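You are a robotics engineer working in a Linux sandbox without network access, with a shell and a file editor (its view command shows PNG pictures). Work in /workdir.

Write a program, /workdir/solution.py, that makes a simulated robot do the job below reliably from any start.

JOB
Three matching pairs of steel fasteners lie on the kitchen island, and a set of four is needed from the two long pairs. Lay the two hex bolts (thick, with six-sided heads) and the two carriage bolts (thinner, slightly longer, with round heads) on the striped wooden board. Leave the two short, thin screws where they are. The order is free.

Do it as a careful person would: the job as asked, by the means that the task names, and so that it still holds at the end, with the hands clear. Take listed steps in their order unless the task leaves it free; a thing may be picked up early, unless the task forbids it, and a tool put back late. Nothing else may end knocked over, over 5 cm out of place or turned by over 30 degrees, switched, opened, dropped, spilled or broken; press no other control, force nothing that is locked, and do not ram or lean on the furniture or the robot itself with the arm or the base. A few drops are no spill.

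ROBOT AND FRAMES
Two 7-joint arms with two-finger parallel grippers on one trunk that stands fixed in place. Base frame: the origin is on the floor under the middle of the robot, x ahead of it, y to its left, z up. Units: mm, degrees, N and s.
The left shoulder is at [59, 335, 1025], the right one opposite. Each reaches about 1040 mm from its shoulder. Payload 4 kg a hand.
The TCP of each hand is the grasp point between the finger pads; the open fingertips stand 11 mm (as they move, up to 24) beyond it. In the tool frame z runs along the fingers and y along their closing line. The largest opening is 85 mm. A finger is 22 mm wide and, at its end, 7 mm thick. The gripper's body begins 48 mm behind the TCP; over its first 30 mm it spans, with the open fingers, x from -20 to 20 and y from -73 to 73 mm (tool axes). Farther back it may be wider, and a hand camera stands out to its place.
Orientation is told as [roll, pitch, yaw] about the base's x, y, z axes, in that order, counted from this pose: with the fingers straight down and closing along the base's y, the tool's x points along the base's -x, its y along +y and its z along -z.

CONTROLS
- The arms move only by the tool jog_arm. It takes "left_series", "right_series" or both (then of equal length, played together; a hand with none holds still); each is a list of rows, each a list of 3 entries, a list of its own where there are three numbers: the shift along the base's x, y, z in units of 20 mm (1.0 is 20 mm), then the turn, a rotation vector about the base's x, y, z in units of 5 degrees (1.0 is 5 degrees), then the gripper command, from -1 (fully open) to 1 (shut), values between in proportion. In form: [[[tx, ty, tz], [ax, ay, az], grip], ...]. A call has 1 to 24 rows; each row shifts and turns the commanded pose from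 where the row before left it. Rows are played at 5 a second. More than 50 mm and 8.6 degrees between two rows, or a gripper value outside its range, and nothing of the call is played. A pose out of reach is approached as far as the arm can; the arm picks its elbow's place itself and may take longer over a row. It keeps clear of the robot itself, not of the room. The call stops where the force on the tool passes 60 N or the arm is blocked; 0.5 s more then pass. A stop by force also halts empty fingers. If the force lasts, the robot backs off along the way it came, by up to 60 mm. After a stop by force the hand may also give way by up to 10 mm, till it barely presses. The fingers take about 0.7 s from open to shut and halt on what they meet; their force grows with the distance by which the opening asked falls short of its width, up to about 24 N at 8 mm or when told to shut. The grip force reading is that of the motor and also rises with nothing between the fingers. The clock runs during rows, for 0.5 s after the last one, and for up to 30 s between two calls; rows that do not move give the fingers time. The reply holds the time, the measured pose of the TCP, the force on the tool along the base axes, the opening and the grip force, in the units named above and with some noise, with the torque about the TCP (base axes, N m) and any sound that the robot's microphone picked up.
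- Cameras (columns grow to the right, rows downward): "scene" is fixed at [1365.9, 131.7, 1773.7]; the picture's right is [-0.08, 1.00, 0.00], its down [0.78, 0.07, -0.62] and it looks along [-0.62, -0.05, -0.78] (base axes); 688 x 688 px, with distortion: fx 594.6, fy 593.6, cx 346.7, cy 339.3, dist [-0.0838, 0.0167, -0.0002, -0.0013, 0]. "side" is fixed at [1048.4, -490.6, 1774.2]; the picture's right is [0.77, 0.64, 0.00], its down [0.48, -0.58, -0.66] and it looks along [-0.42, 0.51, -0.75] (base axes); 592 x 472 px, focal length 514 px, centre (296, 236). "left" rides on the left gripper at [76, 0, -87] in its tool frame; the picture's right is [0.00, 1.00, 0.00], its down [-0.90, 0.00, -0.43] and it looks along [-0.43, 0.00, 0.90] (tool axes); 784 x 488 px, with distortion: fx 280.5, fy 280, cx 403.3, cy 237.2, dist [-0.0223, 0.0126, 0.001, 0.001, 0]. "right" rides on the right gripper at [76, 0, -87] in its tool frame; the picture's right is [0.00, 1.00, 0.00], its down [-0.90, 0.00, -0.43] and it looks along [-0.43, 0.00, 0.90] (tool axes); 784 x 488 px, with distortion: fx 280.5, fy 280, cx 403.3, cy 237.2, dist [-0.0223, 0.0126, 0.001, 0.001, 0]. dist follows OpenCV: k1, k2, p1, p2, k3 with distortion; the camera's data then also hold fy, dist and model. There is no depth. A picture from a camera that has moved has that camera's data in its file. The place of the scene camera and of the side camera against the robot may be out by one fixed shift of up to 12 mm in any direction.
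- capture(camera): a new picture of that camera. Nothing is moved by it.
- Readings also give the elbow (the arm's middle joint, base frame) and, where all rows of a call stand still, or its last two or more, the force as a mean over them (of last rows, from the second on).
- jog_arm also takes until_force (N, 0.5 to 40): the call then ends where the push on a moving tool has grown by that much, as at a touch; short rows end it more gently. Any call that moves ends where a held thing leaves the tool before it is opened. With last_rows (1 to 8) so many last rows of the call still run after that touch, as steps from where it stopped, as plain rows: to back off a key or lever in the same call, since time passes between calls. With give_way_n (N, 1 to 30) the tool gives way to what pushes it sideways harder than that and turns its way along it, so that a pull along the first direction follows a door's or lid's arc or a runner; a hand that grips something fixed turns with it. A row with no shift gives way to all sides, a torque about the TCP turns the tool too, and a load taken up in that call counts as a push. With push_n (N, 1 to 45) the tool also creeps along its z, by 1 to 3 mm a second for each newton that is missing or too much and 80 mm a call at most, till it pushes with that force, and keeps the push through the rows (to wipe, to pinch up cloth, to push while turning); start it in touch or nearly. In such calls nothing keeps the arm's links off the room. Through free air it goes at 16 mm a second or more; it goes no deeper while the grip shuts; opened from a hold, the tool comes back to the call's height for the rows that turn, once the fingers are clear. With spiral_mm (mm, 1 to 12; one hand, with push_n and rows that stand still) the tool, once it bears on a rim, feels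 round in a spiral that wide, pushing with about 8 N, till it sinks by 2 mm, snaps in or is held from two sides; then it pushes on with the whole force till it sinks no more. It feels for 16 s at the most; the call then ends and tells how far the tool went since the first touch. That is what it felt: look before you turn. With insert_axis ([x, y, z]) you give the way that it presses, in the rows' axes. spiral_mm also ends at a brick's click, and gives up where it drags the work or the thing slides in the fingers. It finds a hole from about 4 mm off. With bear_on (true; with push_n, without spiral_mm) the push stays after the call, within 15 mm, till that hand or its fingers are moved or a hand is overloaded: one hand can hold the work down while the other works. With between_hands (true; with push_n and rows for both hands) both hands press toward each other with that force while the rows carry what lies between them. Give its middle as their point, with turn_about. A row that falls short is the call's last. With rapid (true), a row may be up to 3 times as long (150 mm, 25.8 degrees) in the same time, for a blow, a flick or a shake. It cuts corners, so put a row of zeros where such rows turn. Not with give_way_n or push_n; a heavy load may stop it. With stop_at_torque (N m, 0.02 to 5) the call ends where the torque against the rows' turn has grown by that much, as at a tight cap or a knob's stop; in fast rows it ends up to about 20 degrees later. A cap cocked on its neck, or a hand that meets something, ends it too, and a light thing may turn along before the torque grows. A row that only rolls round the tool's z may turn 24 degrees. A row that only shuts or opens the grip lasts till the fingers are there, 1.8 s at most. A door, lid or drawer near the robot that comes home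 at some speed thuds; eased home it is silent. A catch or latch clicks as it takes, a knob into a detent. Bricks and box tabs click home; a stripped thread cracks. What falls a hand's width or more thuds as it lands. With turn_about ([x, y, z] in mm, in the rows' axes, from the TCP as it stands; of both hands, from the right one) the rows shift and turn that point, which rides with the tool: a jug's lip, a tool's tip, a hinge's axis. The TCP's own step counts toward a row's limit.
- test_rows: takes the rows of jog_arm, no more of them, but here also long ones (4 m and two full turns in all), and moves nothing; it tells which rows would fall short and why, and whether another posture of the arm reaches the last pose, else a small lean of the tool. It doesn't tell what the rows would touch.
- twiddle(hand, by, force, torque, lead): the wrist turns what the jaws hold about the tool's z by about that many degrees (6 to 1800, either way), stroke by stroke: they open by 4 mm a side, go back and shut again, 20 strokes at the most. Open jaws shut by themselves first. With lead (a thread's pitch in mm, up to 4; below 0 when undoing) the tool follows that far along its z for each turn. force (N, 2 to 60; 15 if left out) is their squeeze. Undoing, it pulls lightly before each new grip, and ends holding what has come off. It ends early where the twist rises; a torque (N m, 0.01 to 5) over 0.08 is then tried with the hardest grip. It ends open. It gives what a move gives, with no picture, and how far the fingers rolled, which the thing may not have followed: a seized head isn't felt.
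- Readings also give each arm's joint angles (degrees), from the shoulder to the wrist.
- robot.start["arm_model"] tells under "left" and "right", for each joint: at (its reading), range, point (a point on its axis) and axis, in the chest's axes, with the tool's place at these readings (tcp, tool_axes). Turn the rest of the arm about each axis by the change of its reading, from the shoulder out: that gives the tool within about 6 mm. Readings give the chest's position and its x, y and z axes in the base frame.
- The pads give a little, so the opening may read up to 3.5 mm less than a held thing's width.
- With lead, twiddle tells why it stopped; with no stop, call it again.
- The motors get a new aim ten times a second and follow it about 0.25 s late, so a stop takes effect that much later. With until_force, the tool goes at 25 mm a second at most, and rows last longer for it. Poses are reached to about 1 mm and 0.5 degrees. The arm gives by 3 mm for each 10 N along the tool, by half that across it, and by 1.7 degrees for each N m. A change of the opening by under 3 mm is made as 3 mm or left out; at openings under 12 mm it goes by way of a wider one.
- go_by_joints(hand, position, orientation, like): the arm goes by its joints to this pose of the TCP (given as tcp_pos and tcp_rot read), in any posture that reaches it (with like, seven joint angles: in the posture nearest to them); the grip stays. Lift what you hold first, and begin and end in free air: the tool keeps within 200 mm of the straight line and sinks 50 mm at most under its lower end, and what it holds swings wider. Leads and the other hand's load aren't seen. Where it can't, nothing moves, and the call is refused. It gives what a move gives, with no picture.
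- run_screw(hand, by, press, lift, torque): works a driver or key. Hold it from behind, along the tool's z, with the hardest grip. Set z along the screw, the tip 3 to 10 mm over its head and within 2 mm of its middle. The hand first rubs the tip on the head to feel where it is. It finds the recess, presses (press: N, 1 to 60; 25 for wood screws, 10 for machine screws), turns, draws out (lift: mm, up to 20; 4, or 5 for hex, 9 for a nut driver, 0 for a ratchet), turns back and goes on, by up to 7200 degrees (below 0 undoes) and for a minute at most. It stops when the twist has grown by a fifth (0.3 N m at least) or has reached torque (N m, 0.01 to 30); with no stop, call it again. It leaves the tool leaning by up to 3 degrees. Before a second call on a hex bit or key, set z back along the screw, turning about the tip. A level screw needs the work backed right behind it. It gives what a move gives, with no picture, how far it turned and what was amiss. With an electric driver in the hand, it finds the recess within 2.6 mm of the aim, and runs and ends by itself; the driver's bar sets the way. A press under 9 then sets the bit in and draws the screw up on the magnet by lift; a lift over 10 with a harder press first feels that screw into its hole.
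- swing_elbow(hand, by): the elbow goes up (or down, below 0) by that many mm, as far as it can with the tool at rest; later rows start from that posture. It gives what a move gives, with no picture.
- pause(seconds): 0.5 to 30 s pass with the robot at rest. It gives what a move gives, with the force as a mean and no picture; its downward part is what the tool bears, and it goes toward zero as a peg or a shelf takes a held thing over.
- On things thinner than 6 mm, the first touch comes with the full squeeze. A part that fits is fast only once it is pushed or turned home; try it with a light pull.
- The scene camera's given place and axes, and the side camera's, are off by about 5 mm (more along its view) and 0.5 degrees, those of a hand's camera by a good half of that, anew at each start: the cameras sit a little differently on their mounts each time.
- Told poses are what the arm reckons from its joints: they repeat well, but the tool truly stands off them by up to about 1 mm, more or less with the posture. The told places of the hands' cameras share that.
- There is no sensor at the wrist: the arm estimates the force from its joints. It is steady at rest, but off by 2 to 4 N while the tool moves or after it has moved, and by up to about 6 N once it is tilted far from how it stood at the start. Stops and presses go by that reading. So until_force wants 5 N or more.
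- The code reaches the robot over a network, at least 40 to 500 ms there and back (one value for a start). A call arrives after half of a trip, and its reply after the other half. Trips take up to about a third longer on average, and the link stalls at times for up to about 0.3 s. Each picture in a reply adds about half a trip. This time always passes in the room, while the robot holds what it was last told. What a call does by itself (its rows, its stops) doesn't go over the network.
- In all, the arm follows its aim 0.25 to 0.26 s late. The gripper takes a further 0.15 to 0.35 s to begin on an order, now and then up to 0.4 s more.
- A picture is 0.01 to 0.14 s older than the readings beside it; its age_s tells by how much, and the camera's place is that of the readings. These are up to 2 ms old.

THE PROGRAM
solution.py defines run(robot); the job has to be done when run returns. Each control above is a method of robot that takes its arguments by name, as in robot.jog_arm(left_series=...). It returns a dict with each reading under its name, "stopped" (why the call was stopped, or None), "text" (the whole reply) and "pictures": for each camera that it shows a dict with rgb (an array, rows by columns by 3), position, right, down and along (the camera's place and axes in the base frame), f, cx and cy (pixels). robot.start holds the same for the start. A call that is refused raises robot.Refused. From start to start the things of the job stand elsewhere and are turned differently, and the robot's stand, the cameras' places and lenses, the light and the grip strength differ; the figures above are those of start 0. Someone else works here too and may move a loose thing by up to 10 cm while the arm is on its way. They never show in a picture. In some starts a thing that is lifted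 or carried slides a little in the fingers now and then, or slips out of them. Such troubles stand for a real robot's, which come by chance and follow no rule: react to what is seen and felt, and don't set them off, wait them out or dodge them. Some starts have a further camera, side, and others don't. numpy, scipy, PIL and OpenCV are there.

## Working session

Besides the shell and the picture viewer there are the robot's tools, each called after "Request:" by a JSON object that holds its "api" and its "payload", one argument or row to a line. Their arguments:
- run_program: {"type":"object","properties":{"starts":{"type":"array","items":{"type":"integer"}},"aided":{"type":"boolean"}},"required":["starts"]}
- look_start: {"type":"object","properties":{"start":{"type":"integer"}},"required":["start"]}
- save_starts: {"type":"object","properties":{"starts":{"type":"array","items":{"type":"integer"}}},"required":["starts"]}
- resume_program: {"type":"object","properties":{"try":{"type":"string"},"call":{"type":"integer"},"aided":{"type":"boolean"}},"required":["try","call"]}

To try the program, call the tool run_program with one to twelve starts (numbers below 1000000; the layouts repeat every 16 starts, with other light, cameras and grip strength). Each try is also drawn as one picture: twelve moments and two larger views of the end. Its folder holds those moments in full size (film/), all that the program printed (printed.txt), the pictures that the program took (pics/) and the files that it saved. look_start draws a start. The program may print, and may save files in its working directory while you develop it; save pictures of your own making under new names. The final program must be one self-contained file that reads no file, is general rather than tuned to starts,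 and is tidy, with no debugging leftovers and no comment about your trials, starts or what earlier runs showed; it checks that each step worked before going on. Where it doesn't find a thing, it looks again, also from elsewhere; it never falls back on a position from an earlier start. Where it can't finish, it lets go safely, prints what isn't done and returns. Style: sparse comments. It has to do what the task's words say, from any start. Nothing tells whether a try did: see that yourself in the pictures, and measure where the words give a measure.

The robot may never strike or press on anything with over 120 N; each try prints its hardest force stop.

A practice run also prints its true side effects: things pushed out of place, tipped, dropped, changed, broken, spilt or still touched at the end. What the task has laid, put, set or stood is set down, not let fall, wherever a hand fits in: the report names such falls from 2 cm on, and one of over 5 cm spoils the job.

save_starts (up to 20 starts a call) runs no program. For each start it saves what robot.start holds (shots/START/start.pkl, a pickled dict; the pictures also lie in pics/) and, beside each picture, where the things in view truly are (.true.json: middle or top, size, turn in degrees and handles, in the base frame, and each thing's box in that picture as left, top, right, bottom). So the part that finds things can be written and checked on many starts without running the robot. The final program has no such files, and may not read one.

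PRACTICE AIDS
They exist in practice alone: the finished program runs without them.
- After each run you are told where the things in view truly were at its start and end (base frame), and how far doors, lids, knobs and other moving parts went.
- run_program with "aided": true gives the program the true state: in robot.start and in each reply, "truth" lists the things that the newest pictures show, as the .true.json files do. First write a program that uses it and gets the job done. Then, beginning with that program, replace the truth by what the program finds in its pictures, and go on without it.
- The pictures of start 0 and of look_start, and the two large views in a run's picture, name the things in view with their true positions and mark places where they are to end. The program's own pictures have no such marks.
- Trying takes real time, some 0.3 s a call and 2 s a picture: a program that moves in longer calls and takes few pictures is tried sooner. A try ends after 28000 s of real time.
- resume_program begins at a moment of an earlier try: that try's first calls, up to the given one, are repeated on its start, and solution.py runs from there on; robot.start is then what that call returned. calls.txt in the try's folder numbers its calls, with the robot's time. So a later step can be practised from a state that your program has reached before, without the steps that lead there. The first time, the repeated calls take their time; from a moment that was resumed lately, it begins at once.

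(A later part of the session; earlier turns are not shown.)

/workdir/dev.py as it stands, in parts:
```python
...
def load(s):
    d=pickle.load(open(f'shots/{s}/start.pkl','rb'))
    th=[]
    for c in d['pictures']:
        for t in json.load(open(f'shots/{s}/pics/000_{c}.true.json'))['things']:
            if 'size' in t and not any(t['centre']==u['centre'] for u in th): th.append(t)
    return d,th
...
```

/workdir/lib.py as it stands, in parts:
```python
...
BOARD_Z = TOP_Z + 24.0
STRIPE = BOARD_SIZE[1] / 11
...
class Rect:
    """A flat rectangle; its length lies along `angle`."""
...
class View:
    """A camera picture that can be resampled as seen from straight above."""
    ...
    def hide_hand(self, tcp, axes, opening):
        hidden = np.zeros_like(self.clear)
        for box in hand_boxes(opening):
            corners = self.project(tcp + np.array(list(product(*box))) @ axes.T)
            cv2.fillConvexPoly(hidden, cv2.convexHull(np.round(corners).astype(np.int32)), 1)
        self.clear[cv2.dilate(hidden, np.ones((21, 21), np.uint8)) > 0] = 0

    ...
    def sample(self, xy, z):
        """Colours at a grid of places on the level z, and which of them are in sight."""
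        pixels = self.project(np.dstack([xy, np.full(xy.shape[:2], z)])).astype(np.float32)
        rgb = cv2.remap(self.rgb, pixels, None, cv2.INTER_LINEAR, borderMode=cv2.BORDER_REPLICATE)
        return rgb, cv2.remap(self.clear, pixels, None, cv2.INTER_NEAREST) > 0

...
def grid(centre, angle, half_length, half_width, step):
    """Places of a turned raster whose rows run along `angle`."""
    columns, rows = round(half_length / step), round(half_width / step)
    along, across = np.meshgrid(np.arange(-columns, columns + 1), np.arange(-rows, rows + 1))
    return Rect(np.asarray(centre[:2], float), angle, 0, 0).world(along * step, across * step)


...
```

```bash
cd /workdir && cat src/g_job.py; ls runs
```

```text
# ---------------------------------------------------------------- the job

def is_bolt(bar):
    return (BOLT_LENGTHS[0] < bar.length < BOLT_LENGTHS[1] and BOLT_WIDTHS[0] < bar.width < BOLT_WIDTHS[1]
            and bar.score > 4)


def gap(one, other):
    return float(np.linalg.norm(one.centre - other.centre))


class Job:
    def __init__(self, robot):
        self.robot = robot
        self.arms = [Arm(robot, hand) for hand in HANDS]
        self.active = None
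        self.board = self.top = self.near_board = None
        self.bars = []
        self.leads = []
        self.failed = []

    # what is known

    def laid(self):
        """Bolts that lie on the board, well within its edges."""
        return [bar for bar in self.bars if bar.level == BOARD_Z and is_bolt(bar) and bar.whole
                and self.board.distance(bar.spine()).max() < -12]

    def waiting(self):
        laid = self.laid()
        return [bar for bar in self.bars if is_bolt(bar) and not any(bar is done for done in laid)]

    def on_board(self):
        return [bar for bar in self.bars if bar.level == BOARD_Z]

    def forget(self, place, radius=15):
        self.bars = [bar for bar in self.bars if np.linalg.norm(bar.centre - place) > radius]

    # looking

    def fixed_views(self, pictures=None):
        names = [name for name in ("scene", "side") if name in self.robot.start["pictures"]]
        views = [View((pictures or self.robot.capture(camera=name)["pictures"])[name]) for name in names]
        for view, arm in product(views, self.arms):
            view.hide_limbs(arm.limbs())
        return views

    def locate_board(self, views):
        """Search these views for the board wherever it may be."""
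        centre, radius = ((500, 0), 950) if self.board is None else (self.board.centre, 200)
        board = max((find_board(view, centre, radius) for view in views), key=lambda found: found.score)
        if board.score < 0.2:
            return False
        if self.board is not None and gap(board, self.board) > 35:
            self.bars = [bar for bar in self.bars if bar.level == TOP_Z]
        self.board = board
        return True

    def fit_board(self, view):
        """The board as this view shows it; None if it isn't where it should be."""
        share = view.share_seen(self.board, BOARD_Z)
        if share < 0.06:
            return self.board
        board = find_board(view, self.board.centre, 36, self.board.angle + np.arange(-4, 5, 2))
        return board if board.score > 0.4 * share - 0.03 else None

    def survey(self, views):
        """Note as leads what these views show on the top and the hands haven't seen."""
        for view in views:
            board = self.fit_board(view) or self.board
            top = find_top([view], board, self.top)
            for bar in bars_on_top(view, top, board, top):
                self.add_lead(bar)

    def add_lead(self, bar):
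        if any(gap(bar, known) < 32 and known.whole for known in self.bars):
            return
        twins = [lead for lead in self.leads if gap(bar, lead) < 32]
        self.leads = [lead for lead in self.leads if gap(bar, lead) >= 32]
        self.leads.append(max([bar] + twins, key=self.promise))

    def promise(self, lead):
        """How much a lead looks like a bolt; from 1 on it is worth a visit in any case."""
        return (min(lead.length + 10 * (not lead.whole), 60) / 50 * min(lead.score / 4, 1) * min(lead.width / 7, 1)
                * (0.75 if self.top.distance(lead.centre) > -8 else 1))

    def look(self, arm, place, reach=150):
        """Take a picture with the hand and renew what is known round `place` and on the board."""
        view = arm.view()
        board = self.fit_board(view)
        if board is None:
            self.locate_board([view] + self.fixed_views())
            board = self.fit_board(view) or self.board
        share = view.share_seen(board, BOARD_Z)
        if share > 0.4:
            self.board = board
        self.near_board = board
        area = Rect(np.asarray(place[:2], float), 0, 2 * reach, 2 * reach)
        found = [bar for bar in bars_on_top(view, area, board) if self.top.distance(bar.centre) < 20]
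        if share > 0.12:
            found += bars_on_board(view, board)

        def in_plain_sight(bar):
            roomy = replace(bar, length=bar.length + 30, width=30.0)
            if bar.level == BOARD_Z:
                searched = share > 0.12
            else:
                searched = area.distance(bar.centre) < -15 and board.distance(bar.spine()).min() > 25
            return searched and view.share_seen(roomy, bar.level) == 1

        kept = [bar for bar in self.bars if not in_plain_sight(bar)]
        for bar in found:
            twins = [old for old in kept if old.distance(bar.centre) < 6 or bar.distance(old.centre) < 6]
            if bar.whole or is_bolt(bar) or not any(old.whole for old in twins):
                kept = [old for old in kept if not any(old is twin for twin in twins)] + [bar]
        self.bars = kept
        self.leads = [lead for lead in self.leads if not any(gap(lead, bar) < 32 and bar.whole for bar in found)]
        for bar in found:
            if not bar.whole and not is_bolt(bar) and bar.level == TOP_Z:
                self.add_lead(bar)
        return found

    # moving

    def nearest_arm(self, place):
        return min(self.arms, key=lambda arm: np.linalg.norm(arm.shoulder[:2] - place))

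    def park(self):
        if self.active is not None:
            self.active.rise_to(BOARD_Z + 90)
            self.active.opening = OPEN
            self.active.move(self.active.home)
            self.active = None

    def use(self, arm):
        if self.active is not arm:
            self.park()
        self.active = arm

    def look_from_above(self, place, height=130, twist=0, reach=150, arm=None):
        arm = arm or self.nearest_arm(place)
        self.use(arm)
        arm.rise_to(BOARD_Z + 65)
        arm.opening = OPEN
        heading = arm.outward(place) + twist
        tilt = float(np.clip((np.linalg.norm(place - arm.shoulder[:2]) - 620) / 6, 20, 45))
        arm.move(Pose(np.append(place - unit(heading) * 55, TOP_Z + height), heading, tilt))
        return self.look(arm, place, reach)

    # one bolt

    def plan(self, bolt):
        others = [bar for bar in self.bars if bar is not bolt]
        arms = sorted(self.arms, key=lambda arm: arm is not self.active)
        board = self.near_board if gap(self.near_board, self.board) < 45 else self.board
        return plan_grip(arms, bolt, others, board, self.top, [bar for bar in others if bar.level == BOARD_Z],
                         [grip for place, grip in self.failed if np.linalg.norm(place - bolt.centre) < 40])

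    def approach(self, bolt):
        """Come down over the bolt, looking anew at each height; gives it and its grip once it has stayed put."""
        grip, heights = None, []
        for _ in range(9):
            if not heights:
                grip, heights = self.plan(bolt), [70, 28]
                if grip is None:
                    return bolt, None
            arm = grip.arm
            if arm is not self.active or np.linalg.norm(arm.point[:2] - bolt.centre) > 60:
                self.use(arm)
                arm.rise_to(BOARD_Z + 65)
            arm.opening = OPEN
            if arm.move(grip.pose(bolt).raised(heights.pop(0))):
                return bolt, None
            seen = [bar for bar in self.look(arm, bolt.centre) if is_bolt(bar) and gap(bar, bolt) < 25]
            if not seen:
                return None, None
            now = min(seen, key=lambda bar: gap(bar, bolt))
            now.angle = bolt.angle + wrap(now.angle - bolt.angle, 180)
            if gap(now, bolt) > 7 or abs(now.angle - bolt.angle) > 6 or len(heights) == 1 and self.cramped(grip, now):
                heights = []
            elif not heights:
                return now, grip
            bolt = now
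        return bolt, None

    def cramped(self, grip, bolt):
        others = [bar for bar in self.bars if bar is not bolt]
        board = self.near_board if bolt.level < BOARD_Z else None
        return clearance(grip.pose(bolt), hand_points(grip.opening, grip.width), others, board) < 0.5

    def pick(self, bolt, grip):
        """Feel for the surface beside the bolt, shut the fingers just above it and lift."""
        arm, goal = grip.arm, grip.pose(bolt)
        swing = (finger_reach(grip.width) - finger_reach(grip.opening)) * unit(grip.tilt)[0]
        touch_z = goal.point[2] - swing - TIP_GAP
        arm.opening = grip.opening
        arm.move(goal.raised(24))
        if arm.move(goal.raised(touch_z + 8 - goal.point[2]), 8, until_force=9) or arm.feel_down(touch_z - 3.5):
            if arm.point[2] > touch_z + 3:
                return False
            goal = goal.raised(arm.point[2] - touch_z)
        arm.move(goal)
        arm.set_opening(0.0)
        if not grip.holds():
            return False
        return not arm.move(goal.raised(CARRY), 10) and grip.holds()

    def carry(self, grip, goal):
        """Bring the bolt low over the top to just above `goal`, higher only over what lies on the board."""
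        held, obstacles = grip.held, self.on_board()

        def height(pose):
            distance = min([bar.distance(pose.point) for bar in obstacles] + [999])
            lift = CARRY + 14 * np.clip((125 - distance) / 50, 0, 1)
            return TOP_Z + AXIS_HEIGHT + lift - (pose.axes @ held)[2]

        return not grip.arm.move(goal.raised(height(goal) - goal.point[2]), 25, height) and grip.holds()

    def lay(self, grip):
        """Carry the bolt to a free place on the board and set it down by touch."""
        arm = grip.arm
        for _ in range(4):
            goal = plan_laying(grip, self.board, self.top, self.on_board())[1]
            if goal is None or not self.carry(grip, goal):
                return False
            place = (goal.point + goal.axes @ grip.held)[:2]
            self.look(arm, place, 40)
            self.forget(place)
            if (self.near_board.distance(place) > -45
                    or clearance(goal, hand_points(grip.release, grip.width), self.on_board()) < 3):
                continue
            arm.move(goal.raised(8), 8, until_force=9) or arm.feel_down(goal.point[2] - 5)
            if grip.holds() and arm.point[2] > goal.point[2] + 3:
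                arm.feel_down(goal.point[2] - 5, 12)
            if grip.holds() and arm.point[2] < goal.point[2] - 4:
                arm.move(goal.raised(25), 10)
                self.locate_board(self.fixed_views())
                continue
            return True
        return False

    def let_go(self, arm, opening):
        """Open the fingers, but not before what they hold rests on something; then rise clear."""
        if arm.opening == 0 and arm.width > 3:
            arm.feel_down(TOP_Z + 10)
        if arm.opening == 0 and arm.width > 3:
            arm.set_opening(max(opening, min(arm.width + 15, OPEN)))
        arm.rise_to(BOARD_Z + 65)

    def fetch(self, target):
        bolt, grip = self.approach(target)
        if bolt is None:
            self.forget(target.centre, 25)
            self.look_from_above(target.centre, 150, reach=170)
            return
        if grip is None:
            self.forget(bolt.centre)
            return
        arm = grip.arm
        if self.pick(bolt, grip):
            self.forget(bolt.centre)
            if self.lay(grip):
                arm.set_opening(grip.release)
        else:
            self.failed.append((bolt.centre, grip))
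        self.let_go(arm, grip.release)
        self.look_from_above((arm.point + arm.axes @ grip.held)[:2], 150, reach=170, arm=arm)

    # the whole

    def find_island(self):
        views = self.fixed_views(self.robot.start["pictures"])
        for arm in self.arms:
            arm.unfold()
        views += self.fixed_views()
        if not self.locate_board(views):
            for arm, heading in product(self.arms, (0, -50, 50)):
                self.use(arm)
                arm.move(Pose(np.append(arm.shoulder[:2] + 520 * unit(heading), 1220), heading, 50))
                views.append(arm.view())
            if not self.locate_board(views):
                return False
        self.top = find_top(views, self.board)
        self.near_board = self.board
        self.survey(views)
        return True

    def check_board(self):
        for height, twist in ((210, 0), (180, 40), (180, -40)):
            self.look_from_above(self.board.centre, height, twist, arm=self.active)
            if len(self.laid()) >= BOLTS:
                break

    def sweep(self, twist):
        """Look over the whole top with the hands, until a bolt turns up."""
        places = self.top.world(*np.meshgrid(np.linspace(-430, 430, 4), (-110, 110))).reshape(-1, 2)
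        for place in sorted(places, key=lambda place: place[1]):
            self.look_from_above(place, 200, twist, 190)
            if len(self.waiting()) + len(self.laid()) >= BOLTS:
                break

    def clear_known(self, least_promise):
        """Fetch the bolts seen and visit the leads, the nearest first."""
        for _ in range(16):
            waiting = self.waiting()
            leads = [lead for lead in self.leads if self.promise(lead) >= least_promise]
            if not waiting and len(self.laid()) >= BOLTS:
                leads = [lead for lead in leads if self.promise(lead) >= 1]
            if not waiting + leads:
                return
            here = (self.active or self.arms[0]).point[:2]
            target = min(waiting + leads, key=lambda bar: np.linalg.norm(bar.centre - here)
                         + 2000 * (self.nearest_arm(bar.centre) is not self.active))
            if any(target is bolt for bolt in waiting):
                self.fetch(target)
            else:
                self.look_from_above(target.centre)
                self.leads = [lead for lead in self.leads if gap(lead, target) > 32]

    def work(self):
        if not self.find_island():
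            return
        for round_ in range(5):
            self.clear_known(1.0 if round_ == 0 else 0.5)
            self.check_board()
            self.park()
            views = self.fixed_views()
            self.survey(views)
            pending = self.waiting() or any(self.promise(lead) >= 1 for lead in self.leads)
            if not pending and len(self.laid()) >= BOLTS:
                return
            if not pending and round_ >= 1:
                self.sweep(35 * (round_ - 2))


def run(robot):
    job = Job(robot)
    try:
        job.work()
    except robot.Refused as refusal:
        print("A move was refused:", refusal)
    if job.active is not None:
        job.let_go(job.active, OPEN)
        job.park()
    if job.board is None:
        print("Not done: the striped board wasn't found.")
    elif len(job.laid()) < BOLTS:
        print(f"Not done: only {len(job.laid())} of the {BOLTS} long bolts were seen to lie on the board.")
    else:
        print("Done: the four long bolts lie on the board.")
003_start10
004_start0
004_start13
004_start14
004_start7
005_start17
005_start19
005_start20
005_start21
005_start22
005_start24
```

Request:
{"api": "run_program", "payload": {
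  "starts": [10]
}}

```text
start 10: the program ran to its end; ended at 300 s after 176 calls; force stops 0; side effects: none; picture: runs/006_start10/film.png
truly, at the start (base frame, mm): hex bolt middle [749.0, -443.0, 909.0], turned -139.0 degrees; striped board middle [810.0, 65.0, 912.0], turned 2.0 degrees; hex bolt middle [847.0, -398.0, 909.0], turned 135.0 degrees; carriage bolt middle [867.0, 477.0, 907.0], turned 173.0 degrees; carriage bolt middle [909.0, 347.0, 907.0], turned -5.0 degrees; machine screw middle [600.0, 63.0, 905.0], turned 0.0 degrees; machine screw middle [601.0, -87.0, 905.0], turned 40.0 degrees
truly, at the end (base frame, mm): hex bolt middle [817.0, -34.0, 933.0], turned -69.0 degrees; striped board middle [810.0, 65.0, 912.0], turned 2.0 degrees; hex bolt middle [786.0, 151.0, 933.0], turned 124.0 degrees; carriage bolt middle [770.0, 76.0, 931.0], turned 70.0 degrees; carriage bolt middle [843.0, 51.0, 931.0], turned -19.0 degrees
truly, parts that move: island right drawer slides from 0 (shut) to 280 (open) mm: 0 at the start, 0 to 0 on the way, 0 at the end; island left drawer slides from 0 (shut) to 280 (open) mm: 0 at the start, 0 to 0 on the way, 0 at the end
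Done: the four long bolts lie on the board.
```

View /workdir/runs/006_start10/film.png

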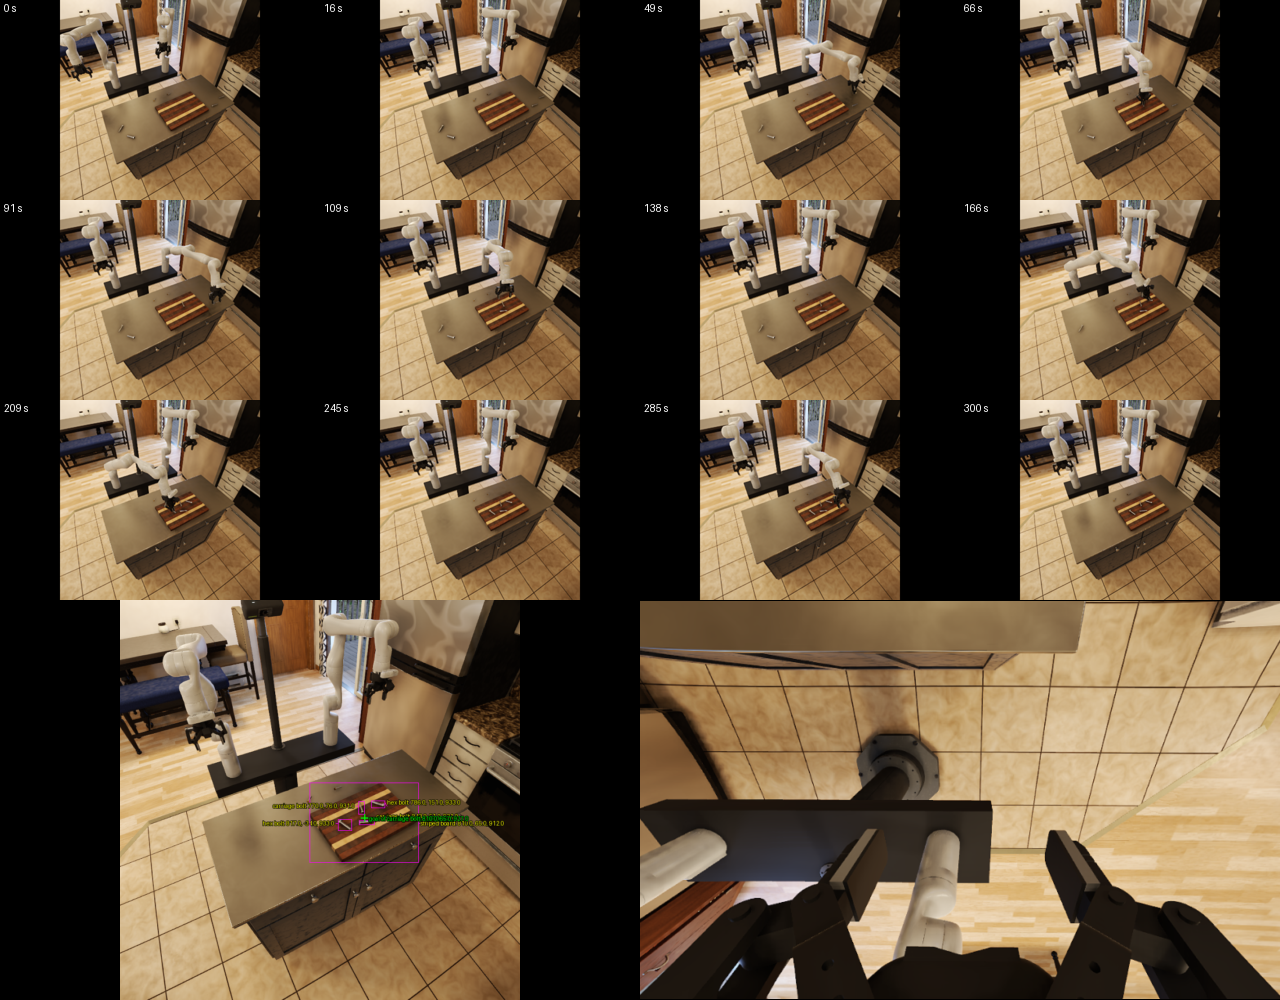

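```bash
cd /workdir && cut -c1-260 runs/006_start10/trace.txt; ls runs/006_start10
```

```text
   0.0 locate_board [[v v v v]] -> True 
   0.0 survey [[v v v v]] -> None <729,-2 a90 L1100 W480 s2.7> leads <945,548 a-6 L26 W12 s40 cut>0.54 <709,281 a3 L30 W6 s22>0.47 <738,545 a-15 L85 W14 s21 cut>0.90 <749,-441 a-46 L59 W8 s30>1.18 <585,-83 a-46 L43 W12 s4.1>0.86 <847,-397 a47 L64 W14 s14>1.20 
  29.6 view 0 l [ 807.  468. 1030.] [-7.3, 42.4, 7.5, 55.6, -7.3, 50.4, 4.6]
  29.6 look [l [861. 477.] 150] -> [<868,476 a82 L65 W10 s18> <909,347 a86 L70 W9 s17>] board <797,90 a92 L380 W250 s0.11>
  29.6 plan [<868,476 a82 L65 W10 s18>] -> G(l END turn270 t30 sl0 o85.0) 
  32.5 view 1 l [866. 476. 992.] [-14.6, 58.3, -1.3, 29.3, -10.4, 64.4, 24.0]
  32.5 look [l [868. 476.]] -> [<908,346 a86 L72 W9 s26> <868,474 a84 L65 W9 s18>] board <809,66 a92 L380 W250 s0.79>
  34.8 view 2 l [866. 474. 950.] [-14.3, 58.4, -1.2, 36.6, -10.5, 56.9, 23.6]
  34.8 look [l [868. 474.]] -> [<907,346 a86 L73 W12 s23>] board <809,66 a92 L380 W250 s0.79>
  34.8 approach [<868,476 a82 L65 W10 s18>] -> [None None] 
  38.6 view 3 l [ 813.  467. 1051.] [-7.5, 42.0, 7.0, 53.4, -6.8, 51.4, 4.1]
  38.6 look [l [868. 476.] 170] -> [<788,447 a56 L59 W10 s22 cut> <909,347 a86 L70 W9 s16> <870,279 a2 L83 W5 s23 cut B>] board <800,88 a92 L380 W250 s0.13>
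  38.6 plan [<788,447 a56 L59 W10 s22 cut>] -> G(l across turn0 t15 sl0 o38) 
  43.0 view 4 l [778. 444. 998.] [-1.0, 60.1, 20.5, 18.9, -6.9, 91.5, -46.3]
  43.0 look [l [788. 447.]] -> [<906,348 a86 L72 W12 s19> <786,446 a55 L64 W10 s17>] board <809,66 a92 L380 W250 s0.79>
  45.0 view 5 l [784. 443. 956.] [0.2, 60.2, 20.3, 26.8, -6.6, 83.8, -46.1]
  45.0 look [l [786. 446.]] -> [<908,350 a87 L71 W9 s29 cut> <786,445 a55 L64 W9 s15>] board <809,66 a92 L380 W250 s0.79>
  45.0 approach [<788,447 a56 L59 W10 s22 cut>] -> [<786,445 a55 L64 W9 s15> G(l across turn0 t15 sl0 o38)] 
  50.9 LAG [-0.1  0.3  3.7] [1.0, 60.1, 20.2, 32.8, -6.4, 77.9, -46.3]
  51.9 LAG [-0.1  0.3  3.7] [1.0, 60.2, 20.2, 32.8, -6.4, 78.0, -46.3]
  51.9 feel_down [921.0] -> None z 924.7 F [-2.1, -0.9, 6.3]
  52.8 LAG [-0.2  0.3 -2.8] [0.7, 60.5, 20.0, 31.8, -6.6, 78.8, -46.2]
  53.8 LAG [-0.2  0.3 -2.8] [0.7, 60.5, 20.0, 31.8, -6.6, 78.8, -46.2]
  55.1 set_opening [0.0] -> None w 8.0 z 926.3 F [-3.3, 0.1, 5.4]
  56.9 pick [<786,445 a55 L64 W9 s15> G(l across turn0 t15 sl0 o38)] -> True 
  60.6 carry [G(l across turn0 t15 sl0 o38) P([776.9  94.3 951.5] h-19 t15)] -> True 
  60.6 view 6 l [776.  94. 962.] [18.7, 59.0, 3.2, 27.3, -3.1, 78.8, 1.0]
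  60.6 look [l [780.  93.] 40] -> [<809,90 a75 L63 W11 s6.4 B>] board <816,63 a93 L380 W250 s0.38>
  64.7 LAG [-0.3 -0.5  3.6] [18.8, 58.9, 3.2, 29.8, -3.1, 76.4, 1.0]
  65.7 LAG [-0.3 -0.6  3.6] [18.8, 58.9, 3.2, 29.9, -3.1, 76.4, 1.0]
  65.7 feel_down [946.5] -> None z 950.1 F [1.6, -2.6, 5.7]
  65.7 lay [G(l across turn0 t15 sl0 o38)] -> True 
  66.9 LAG [-0.5 -2.2 -0.6] [18.9, 58.6, 3.1, 30.5, -3.2, 75.7, 1.0]
  66.9 set_opening [30.0] -> None w 29.5 z 949.5 F [0.7, -3.8, 4.7]
  68.0 LAG [ 0.2  1.  -3.2] [18.8, 60.1, 3.5, 20.6, -2.9, 84.5, 0.8]
  69.0 LAG [-0.1  0.6 -3.8] [18.8, 60.2, 3.5, 20.6, -2.9, 84.6, 0.8]
  71.4 view 7 l [ 727.  111. 1050.] [20.0, 39.2, 4.7, 53.8, -4.1, 63.9, 2.6]
  71.4 look [l [780.  93.] 170] -> [<781,92 a-18 L66 W9 s18 B>] board <813,65 a92 L380 W250 s0.65>
  71.4 plan [<908,350 a87 L71 W9 s29 cut>] -> G(l END turn270 t30 sl0 o85.0) 
  75.5 view 8 l [902. 350. 992.] [-1.6, 64.0, 6.1, 16.6, -8.8, 69.8, 6.6]
  75.5 look [l [908. 350.]] -> [<909,348 a85 L67 W9 s18>] board <807,66 a88 L380 W250 s0.058>
  78.0 view 9 l [908. 348. 951.] [-1.8, 64.1, 4.9, 24.1, -9.3, 61.9, 9.7]
  78.0 look [l [909. 348.]] -> [<909,348 a84 L67 W9 s15>] board <807,65 a89 L380 W250 s0.025>
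  78.0 approach [<908,350 a87 L71 W9 s29 cut>] -> [<909,348 a84 L67 W9 s15> G(l END turn270 t30 sl0 o85.0)] 
  84.3 LAG [ 0.2 -0.2  3.1] [-1.8, 64.2, 4.2, 30.5, -9.5, 55.4, 11.3]
  85.2 LAG [ 0.2 -0.2  3.1] [-1.8, 64.2, 4.2, 30.6, -9.5, 55.3, 11.3]
  85.2 feel_down [911.5] -> None z 914.6 F [-2.0, -1.4, 5.2]
  86.2 LAG [-0.3  0.  -3.4] [-2.1, 64.9, 4.0, 28.0, -9.6, 58.0, 11.6]
  87.2 LAG [-0.2 -0.1 -3.1] [-2.1, 64.9, 4.0, 28.0, -9.6, 57.9, 11.6]
  89.0 LAG [0.  0.4 2.1] [-2.1, 64.8, 4.1, 27.8, -9.5, 58.1, 11.5]
  89.0 set_opening [0.0] -> None w 65.9 z 920.7 F [-0.3, 0.6, 4.7]
  90.8 pick [<909,348 a84 L67 W9 s15> G(l END turn270 t30 sl0 o85.0)] -> True 
  94.2 carry [G(l END turn270 t30 sl0 o85.0) P([840.6  52.  945.7] h-20 t30)] -> True 
  94.2 view 10 l [840.  52. 972.] [20.8, 58.6, 4.8, 32.0, -4.7, 59.6, 1.7]
  94.2 look [l [842.  52.] 40] -> [<839,52 a70 L59 W11 s13 cut B> <794,-92 a90 L47 W7 s2.5 cut B>] board <812,64 a92 L380 W250 s0.3>
  98.8 LAG [-0.  -0.3  3.9] [20.7, 59.0, 4.4, 36.3, -4.8, 54.8, 2.1]
  99.8 LAG [-0.  -0.3  3.9] [20.7, 59.0, 4.4, 36.3, -4.8, 54.8, 2.1]
  99.8 feel_down [940.7] -> None z 944.6 F [-0.6, 0.0, 4.7]
  99.8 lay [G(l END turn270 t30 sl0 o85.0)] -> True 
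 101.1 LAG [-0.3  0.  -2.5] [20.7, 58.9, 4.4, 36.9, -4.8, 54.3, 2.1]
 101.1 set_opening [85.0] -> None w 85.3 z 942.1 F [-1.4, 1.1, 1.6]
 102.3 LAG [-0.6 -0.1 -2.7] [20.6, 58.5, 4.6, 29.6, -4.7, 61.9, 1.6]
 103.2 LAG [-0.6  0.  -2.7] [20.6, 58.5, 4.6, 29.8, -4.7, 61.8, 1.7]
 105.5 view 11 l [ 790.   70. 1051.] [20.9, 42.5, 3.7, 52.8, -4.2, 49.8, 3.0]
 105.5 look [l [841.  51.] 170] -> [<844,52 a72 L67 W10 s21 B> <786,90 a-18 L53 W10 s13 cut B> <848,207 a-88 L79 W15 s5.9 cut B> <738,-88 a-85 L62 W13 s2.7 cut B>] board <814,64 a92 L380 W250 s0.51>
 105.5 plan [<786,90 a-18 L53 W10 s13 cut B>] -> G(l across turn0 t20 sl0 o38) 
 108.6 view 12 l [ 784.   91. 1022.] [19.2, 55.4, 4.9, 25.5, -4.4, 79.4, 1.0]
 108.6 look [l [786.  90.]] -> [<844,52 a72 L67 W10 s22 B> <782,92 a-18 L61 W9 s17 B> <717,-73 a-88 L86 W13 s3.2 cut B>] board <813,66 a92 L380 W250 s0.62>
 110.9 view 13 l [779.  92. 980.] [19.6, 53.3, 4.6, 37.4, -4.1, 69.6, 1.4]
 110.9 look [l [782.  92.]] -> [<844,51 a72 L67 W9 s24 B> <782,92 a-18 L59 W9 s16 B>] board <814,64 a93 L380 W250 s0.44>
 110.9 approach [<786,90 a-18 L53 W10 s13 cut B>] -> [<782,92 a-18 L59 W9 s16 B> G(l across turn0 t20 sl0 o38)] 
 117.2 LAG [0.4 0.1 3.7] [19.6, 53.8, 4.4, 42.2, -4.1, 64.2, 1.6]
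 118.2 LAG [0.4 0.1 3.7] [19.6, 53.8, 4.4, 42.2, -4.1, 64.2, 1.6]
 118.2 feel_down [945.3] -> None z 949.0 F [-1.6, -2.5, 5.4]
 119.1 LAG [ 0.4  0.1 -2.8] [19.6, 53.9, 4.4, 42.0, -4.1, 64.4, 1.6]
 120.1 LAG [ 0.4  0.1 -2.8] [19.6, 53.9, 4.4, 42.0, -4.1, 64.4, 1.6]
 121.8 set_opening [0.0] -> None w 8.0 z 950.2 F [-0.7, -2.8, 5.4]
 123.6 pick [<782,92 a-18 L59 W9 s16 B> G(l across turn0 t20 sl0 o38)] -> True 
 124.6 carry [G(l across turn0 t20 sl0 o38) P([768.2  76.6 951.8] h-20 t20)] -> True 
 124.6 view 14 l [768.  77. 976.] [20.8, 51.6, 3.9, 41.9, -3.8, 66.2, 2.0]
 124.6 look [l [771.  75.] 40] -> [<844,52 a72 L67 W10 s22 B> <887,-8 a-89 L43 W5 s12 cut B>] board <814,66 a92 L380 W250 s0.47>
 129.6 feel_down [946.8] -> stopped in row 9 (left hand): the force on the tool changed  z 950.4 F [-2.1, 0.4, 4.3]
 129.6 lay [G(l across turn0 t20 sl0 o38)] -> True 
 130.8 set_opening [30.0] -> None w 29.5 z 950.2 F [-2.0, 0.3, 3.7]
 133.8 view 15 l [ 719.   94. 1050.] [21.0, 39.5, 3.5, 52.9, -3.0, 65.3, 2.0]
 133.8 look [l [770.  75.] 170] -> [<844,52 a72 L67 W10 s21 B> <769,76 a-20 L66 W10 s20 B>] board <814,66 a92 L380 W250 s0.59>
 141.6 view 16 r [ 792. -392. 1030.] [-7.7, 40.9, -5.8, 56.9, 4.7, 53.7, -2.1]
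 141.6 look [r [ 847. -397.] 150] -> [<748,-440 a-47 L53 W14 s28 cut> <848,-398 a44 L60 W11 s28> <890,-134 a76 L38 W5 s12 cut B>] board <819,40 a90 L380 W250 s0.074>
 141.6 plan [<848,-398 a44 L60 W11 s28>] -> G(r across turn0 t35 sl0 o38) 
 145.6 view 17 r [ 844. -402.  998.] [-21.4, 63.9, -29.4, 22.0, -2.5, 76.4, 56.7]
 145.6 look [r [ 848. -398.]] -> [<845,-399 a44 L56 W11 s21> <751,-142 a-83 L65 W7 s14 cut B> <891,-142 a82 L36 W5 s11 cut B> <873,-134 a90 L51 W14 s9.8 cut B> <844,-120 a-88 L88 W7 s3.3 cut B>] board <816,28 a97 L380 W250 s0.1>
 148.3 view 18 r [ 841. -404.  955.] [-23.6, 63.7, -29.9, 31.4, -2.9, 68.3, 58.7]
 148.3 look [r [ 845. -399.]] -> [<846,-400 a44 L55 W11 s19>] board <814,66 a92 L380 W250 s0.59>
 148.3 approach [<848,-398 a44 L60 W11 s28>] -> [<846,-400 a44 L55 W11 s19> G(r across turn0 t35 sl0 o38)] 
 154.2 LAG [0.4 0.4 3.8] [-24.4, 64.7, -30.0, 35.4, -3.0, 63.8, 60.2]
 155.2 LAG [0.4 0.4 3.8] [-24.4, 64.6, -30.0, 35.4, -3.0, 63.7, 60.2]
 155.2 feel_down [921.1] -> None z 924.9 F [-1.2, -0.5, 4.7]
 156.2 LAG [ 0.1  0.3 -2.6] [-24.5, 64.6, -30.0, 35.4, -3.1, 63.8, 60.2]
 157.1 LAG [-0.   0.1 -2.6] [-24.5, 64.6, -30.0, 35.5, -3.1, 63.8, 60.2]
 158.9 set_opening [0.0] -> None w 9.9 z 926.3 F [-2.5, 0.4, 3.8]
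 160.7 pick [<846,-400 a44 L55 W11 s19> G(r across turn0 t35 sl0 o38)] -> True 
 166.2 carry [G(r across turn0 t35 sl0 o38) P([777.6 145.2 951.5] h34 t35)] -> True 
 166.2 view 19 r [777. 146. 976.] [31.7, 61.5, -7.4, 28.4, 7.5, 55.3, -2.0]
 166.2 look [r [783. 149.] 40] -> [<842,50 a72 L69 W10 s20 B> <707,228 a-76 L31 W14 s3.5 cut B>] board <814,66 a92 L380 W250 s0.37>
 171.0 LAG [-0.2  0.6  3.6] [31.6, 61.6, -7.3, 32.9, 7.6, 50.6, -2.4]
 172.0 LAG [-0.2  0.6  3.6] [31.6, 61.6, -7.3, 32.9, 7.6, 50.5, -2.4]
 172.0 feel_down [946.5] -> None z 950.1 F [-2.0, 0.2, 5.2]
 172.0 lay [G(r across turn0 t35 sl0 o38)] -> True 
 173.8 set_opening [30.0] -> None w 29.5 z 950.0 F [-0.7, 0.9, 1.2]
 174.9 LAG [-0.7 -0.2 -4.2] [32.1, 62.0, -7.2, 25.2, 7.4, 58.3, -1.8]
 175.9 LAG [-0.5 -0.4 -4.1] [32.0, 62.0, -7.2, 25.3, 7.4, 58.3, -1.8]
 178.6 view 20 r [ 736.  119. 1051.] [29.5, 44.6, -9.3, 54.4, 10.4, 39.3, -5.6]
 178.6 look [r [782. 149.] 170] -> [<674,158 a-88 L27 W5 s19 cut> <843,51 a72 L66 W10 s28 B> <762,79 a-21 L52 W9 s22 cut B> <787,151 a33 L62 W11 s15 B> <908,198 a58 L51 W19 s2.8 cut B>] board <812,64 a92 L380 W250 s0.56>
 178.6 plan [<751,-142 a-83 L65 W7 s14 cut B>] -> G(r across turn164 t25 sl0 o38) 
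 182.8 view 21 r [ 745. -146. 1021.] [-0.9, 60.4, -34.8, 21.5, 6.9, 91.9, 66.6]
 182.8 look [r [ 751. -142.]] -> [<604,-85 a-52 L42 W11 s32>] board <814,66 a92 L380 W250 s0.35>
 182.8 approach [<751,-142 a-83 L65 W7 s14 cut B>] -> [None None] 
 186.7 view 22 r [ 699. -156. 1050.] [8.5, 35.8, -13.5, 60.1, 9.8, 64.6, -5.2]
 186.7 look [r [ 751. -142.] 170] -> [<841,41 a72 L46 W15 s25 cut B> <769,75 a-16 L65 W12 s17 B> <786,149 a38 L66 W14 s8.4 cut B>] board <826,64 a92 L380 W250 s0.35>
 186.7 plan [<748,-440 a-47 L53 W14 s28 cut>] -> G(r across turn0 t25 sl0 o38) 
 190.9 view 23 r [ 745. -436.  997.] [3.0, 42.7, 9.0, 57.9, 12.7, 61.8, -48.9]
 190.9 look [r [ 748. -440.]] -> [<749,-443 a-48 L61 W10 s20>] board <826,64 a92 L380 W250 s0.35>
 192.9 view 24 r [ 747. -439.  956.] [3.6, 45.1, 10.0, 60.9, 13.0, 57.4, -51.5]
 192.9 look [r [ 749. -443.]] -> [<749,-442 a-48 L62 W11 s15>] board <826,64 a92 L380 W250 s0.35>
 192.9 approach [<748,-440 a-47 L53 W14 s28 cut>] -> [<749,-442 a-48 L62 W11 s15> G(r across turn0 t25 sl0 o38)] 
 199.0 LAG [0.1 0.8 3.5] [3.9, 46.5, 10.4, 64.3, 13.2, 52.8, -52.8]
 199.9 LAG [0.1 0.8 3.5] [3.9, 46.5, 10.4, 64.3, 13.2, 52.8, -52.8]
 199.9 feel_down [921.4] -> None z 924.9 F [-0.4, 1.3, 4.7]
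 200.9 LAG [ 0.1  0.8 -2.9] [3.8, 46.5, 10.4, 64.1, 13.2, 53.0, -52.8]
 202.0 LAG [ 0.1  0.8 -3. ] [3.8, 46.5, 10.4, 64.1, 13.2, 52.9, -52.8]
 203.3 set_opening [0.0] -> None w 9.9 z 926.4 F [0.4, 1.7, 2.9]
 205.1 pick [<749,-442 a-48 L62 W11 s15> G(r across turn0 t25 sl0 o38)] -> True 
 209.3 carry [G(r across turn0 t25 sl0 o38) P([811.6 -35.4 951.9] h22 t25)] -> True 
 209.3 view 25 r [812. -35. 977.] [18.7, 60.5, -12.6, 25.7, 12.0, 69.5, -2.7]
 209.3 look [r [815. -34.] 40] -> [<767,77 a-18 L63 W10 s23 B> <844,53 a70 L66 W9 s20 B> <788,153 a39 L64 W15 s8.5 B> <712,118 a-88 L91 W6 s3.6 cut B>] board <814,65 a92 L380 W250 s0.43>
 214.0 LAG [0.6 0.4 3.7] [18.2, 60.1, -12.5, 31.7, 12.1, 63.7, -3.4]
 215.0 LAG [0.6 0.4 3.7] [18.2, 60.1, -12.5, 31.7, 12.1, 63.7, -3.4]
 215.0 feel_down [946.9] -> None z 950.6 F [-0.9, 1.2, 5.7]
 215.0 lay [G(r across turn0 t25 sl0 o38)] -> True 
 216.2 set_opening [30.0] -> None w 29.5 z 949.8 F [-0.8, -0.9, 4.7]
 217.3 LAG [ 0.   0.2 -3.2] [19.1, 60.9, -12.2, 23.1, 11.8, 71.6, -2.4]
 218.3 LAG [ 0.   0.1 -3.6] [19.1, 60.9, -12.2, 23.2, 11.8, 71.6, -2.4]
 220.7 view 26 r [ 764.  -54. 1050.] [13.7, 42.3, -17.5, 54.3, 15.9, 52.3, -8.0]
 220.7 look [r [816. -34.] 170] -> [<770,76 a-18 L61 W10 s21 B> <845,54 a72 L64 W9 s19 B> <818,-34 a20 L60 W10 s13 B> <788,153 a36 L67 W13 s9.2 B>] board <814,65 a92 L380 W250 s0.72>
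 223.7 view 27 r [ 765.   39. 1110.] [20.9, 43.9, -18.2, 44.1, 16.9, 54.3, -6.9]
 223.7 look [r [814.  65.] 150] -> [<844,53 a72 L65 W9 s22 B> <770,76 a-20 L62 W9 s19 B> <787,151 a35 L62 W14 s12 B> <861,-94 a89 L43 W9 s5.1 cut B> <704,216 a-83 L53 W10 s4.1 cut B>] board <814,65 a92 L380 W250 s0.58>
 223.7 check_board [] -> None 
 228.9 survey [[v v]] -> None <729,-2 a90 L1100 W480 s2.7> leads <945,548 a-6 L26 W12 s40 cut>0.54 <738,545 a-15 L85 W14 s21 cut>0.90 <674,158 a-88 L27 W5 s19 cut>0.54 <839,285 a2 L31 W6 s27>0.49 <721,278 a-9 L54 W10 s22 cut>1.20 <597,62 a88 L42 W10 s7.8>0.84
 233.4 view 28 l [ 666.  283. 1029.] [8.5, 28.2, 7.4, 75.6, -5.3, 57.0, 4.7]
 233.4 look [l [721. 278.] 150] -> [<786,149 a30 L60 W14 s13 B> <770,76 a-23 L73 W13 s9.3 B>] board <825,65 a92 L380 W250 s0.29>
 236.5 view 29 l [ 762.   83. 1109.] [20.4, 41.6, 3.6, 41.1, -3.3, 67.9, 2.0]
 236.5 look [l [814.  65.] 150] -> [<677,46 a-88 L60 W6 s18 cut> <844,52 a72 L67 W11 s20 B> <770,75 a-20 L65 W10 s19 B> <787,150 a34 L62 W14 s15 cut B> <818,-35 a23 L61 W14 s10 B> <928,64 a-88 L66 W5 s8 B>] board <814,65 a92 L380 W250 s0.64>
 240.0 view 30 l [ 759.   47. 1080.] [34.5, 54.7, 20.2, 20.8, 4.4, 84.6, -45.2]
 240.0 look [l [814.  65.] 150] -> [<844,53 a72 L66 W11 s22 B> <770,76 a-20 L62 W10 s17 B> <788,152 a35 L63 W15 s12 B> <830,-29 a22 L36 W12 s12 cut B>] board <814,67 a92 L380 W250 s0.65>
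 240.0 check_board [] -> None 
 244.9 survey [[v v]] -> None <729,-2 a90 L1100 W480 s2.7> leads <674,158 a-88 L27 W5 s19 cut>0.54 <839,285 a2 L31 W6 s27>0.49 <677,46 a-88 L60 W6 s18 cut>1.01 <920,549 a-5 L86 W10 s40 cut>0.90 <961,538 a-90 L25 W6 s30 cut>0.55 <730,544 a-16 L73 W16 s19 cut>0.
 249.9 view 31 l [ 627.   68. 1029.] [28.6, 30.3, 7.1, 72.2, -5.2, 58.0, 4.0]
 249.9 look [l [677.  46.] 150] -> [<601,63 a88 L41 W9 s23> <602,-86 a-52 L42 W8 s16> <770,75 a-20 L69 W10 s22 B> <791,152 a34 L68 W16 s14 B>] board <826,65 a92 L380 W250 s0.38>
 253.2 view 32 l [ 773.   84. 1109.] [21.6, 41.9, 8.2, 41.6, -7.4, 65.5, 3.6]
 253.2 look [l [826.  65.] 150] -> [<844,52 a72 L67 W11 s20 B> <772,75 a-20 L59 W10 s16 B> <786,150 a34 L60 W13 s15 cut B> <818,-35 a23 L62 W14 s9.4 B>] board <814,65 a92 L380 W250 s0.61>
 256.9 view 33 l [ 758.   47. 1079.] [35.1, 55.3, 24.7, 19.9, 0.2, 85.4, -44.4]
 256.9 look [l [814.  65.] 150] -> [<844,54 a72 L66 W11 s21 B> <777,74 a-20 L48 W10 s16 B> <788,152 a35 L63 W15 s12 B> <829,-29 a22 L38 W13 s10 cut B>] board <814,67 a92 L380 W250 s0.66>
 261.4 view 34 l [ 781.  114. 1080.] [6.3, 56.0, -7.3, 18.0, -16.3, 86.7, 48.7]
 261.4 look [l [814.  67.] 150] -> [<843,50 a72 L67 W11 s19 B> <773,73 a-20 L56 W10 s16 B> <786,149 a34 L61 W14 s13 B> <817,-37 a24 L61 W14 s11 B> <919,181 a-88 L72 W14 s11 cut B>] board <814,63 a92 L380 W250 s0.56>
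 261.4 check_board [] -> None 
 266.1 LAG [-2.   0.3 -0.5] [-2.0, 1.6, 11.1, 82.3, -0.3, 96.2, 13.2]
 267.1 survey [[v v]] -> None <729,-2 a90 L1100 W480 s2.7> leads <674,158 a-88 L27 W5 s19 cut>0.54 <839,285 a2 L31 W6 s27>0.49 <920,549 a-5 L86 W10 s40 cut>0.90 <961,538 a-90 L25 W6 s30 cut>0.55 <730,544 a-16 L73 W16 s19 cut>0.90
 271.4 LAG [ 1.   1.  -1.5] [-9.2, 34.2, 17.0, 66.5, -12.9, 61.0, 8.9]
 272.4 view 35 l [ 678.  529. 1029.] [-9.2, 34.0, 17.0, 66.7, -12.8, 60.8, 8.9]
 272.4 look [l [730. 544.] 150] -> [] board <814,63 a92 L380 W250 s0.56>
 275.5 view 36 l [ 866.  536. 1030.] [-9.1, 47.2, 13.3, 53.7, -16.8, 36.5, 9.7]
 275.5 look [l [920. 549.] 150] -> [] board <814,63 a92 L380 W250 s0.56>
 278.2 view 37 l [ 908.  525. 1030.] [-8.5, 53.6, 14.1, 41.4, -16.4, 41.5, 7.6]
 278.2 look [l [961. 538.] 150] -> [] board <814,63 a92 L380 W250 s0.56>
 278.2 plan [<919,181 a-88 L72 W14 s11 cut B>] -> G(l END turn90 t40 sl0 o85.0) 
 284.8 view 38 l [ 916.  180. 1016.] [18.1, 59.5, 20.7, 28.6, -8.7, 54.3, -13.8]
 284.8 look [l [919. 181.]] -> [] board <814,63 a92 L380 W250 s0.037>
 284.8 approach [<919,181 a-88 L72 W14 s11 cut B>] -> [None None] 
 287.4 view 39 l [ 865.  190. 1050.] [13.4, 45.1, 9.1, 52.7, -10.5, 40.7, 6.0]
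 287.4 look [l [919. 181.] 170] -> [<833,-28 a26 L27 W14 s27 cut B>] board <812,65 a92 L380 W250 s0.36>
 291.2 view 40 l [ 759.   83. 1110.] [22.1, 40.9, 8.1, 42.5, -7.0, 67.3, 3.4]
 291.2 look [l [812.  65.] 150] -> [<677,49 a-88 L66 W5 s16 cut> <844,52 a72 L67 W11 s18 B> <773,74 a-21 L58 W10 s16 B> <788,150 a34 L62 W15 s15 cut B> <818,-35 a23 L61 W14 s11 B>] board <814,65 a92 L380 W250 s0.63>
 295.0 view 41 l [ 759.   47. 1080.] [35.3, 55.0, 24.5, 20.5, 0.7, 84.9, -44.9]
 295.0 look [l [814.  65.] 150] -> [<844,54 a72 L66 W11 s20 B> <773,76 a-20 L56 W10 s17 B> <788,152 a36 L63 W15 s13 B> <830,-29 a22 L35 W12 s10 cut B>] board <814,67 a92 L380 W250 s0.66>
 295.0 check_board [] -> None 
 299.9 survey [[v v]] -> None <729,-2 a90 L1100 W480 s2.7> leads <674,158 a-88 L27 W5 s19 cut>0.54 <839,285 a2 L31 W6 s27>0.49 <677,49 a-88 L66 W5 s16 cut>0.92 <739,545 a-14 L89 W14 s22 cut>0.90
 299.9 end [<674,158 a-88 L27 W5 s19 cut> <601,63 a88 L41 W9 s23> <602,-86 a-52 L42 W8 s16> <677,49 a-88 L66 W5 s16 cut> <818,-35 a23 L61 W14 s11 B> <844,54 a72 L66 W11 s20 B> <773,76 a-20 L56 W10 s17 B> <788,152 a36 L63 W15 s13 B>]
calls.txt
film
film.png
pics
printed.txt
solution.py
trace.txt
views.pkl
```

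```bash
cd /workdir && cat > rv.py <<'E'
import pickle, numpy as np, cv2, re, glob, os
from lib import *
def views(run):
    out=[]
    for d in pickle.load(open(f'runs/{run}/views.pkl','rb')):
        pic=dict(d['pic']); pic['rgb']=cv2.imdecode(d['png'],1)
        v=View(pic); v.position=d['position']; v.hide_hand(d['tcp'],d['axes'],d['width']); v.d=d
        for k in ('board','top'): setattr(v,k,d[k] and Rect(**d[k]))
        out.append(v)
    return out
def f(x):
    if isinstance(x,(list,tuple)): return '['+' '.join(f(y) for y in x)+']'
    if x is None: return 'None'
    return f"<{x.centre[0]:.0f},{x.centre[1]:.0f} a{x.angle:.1f} L{x.length:.0f} W{x.width:.0f} s{x.score:.2g}{'' if x.whole else ' cut'}{' B' if x.level>910 else ''}>"
def save(name,img): cv2.imwrite(name,np.clip(img,0,255).astype(np.uint8)[...,::-1])
E
python3 - <<'E'
from rv import *
V=views('006_start10')
b=Rect(np.array([810.,65]),92,380,250)
ims=[]
for i in (27,29,22,34):
    rgb,seen=V[i].sample(grid(b.centre,b.angle,215,150,0.7),BOARD_Z)
    rgb=rgb*np.where(seen,1,0.5)[...,None]
    h,w=seen.shape
    cv2.rectangle(rgb,(round(w//2-190/.7),round(h//2-125/.7)),(round(w//2+190/.7),round(h//2+125/.7)),(0,255,0),1)
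    for k in range(1,11):
        y=round(h//2+(-125+k*STRIPE)/.7); cv2.line(rgb,(0,y),(50,y),(0,255,255),1)
    ims.append(rgb)
save('o.png',np.vstack([np.hstack(ims[:2]),np.hstack(ims[2:])]))
E
```

```text
(no output)
```

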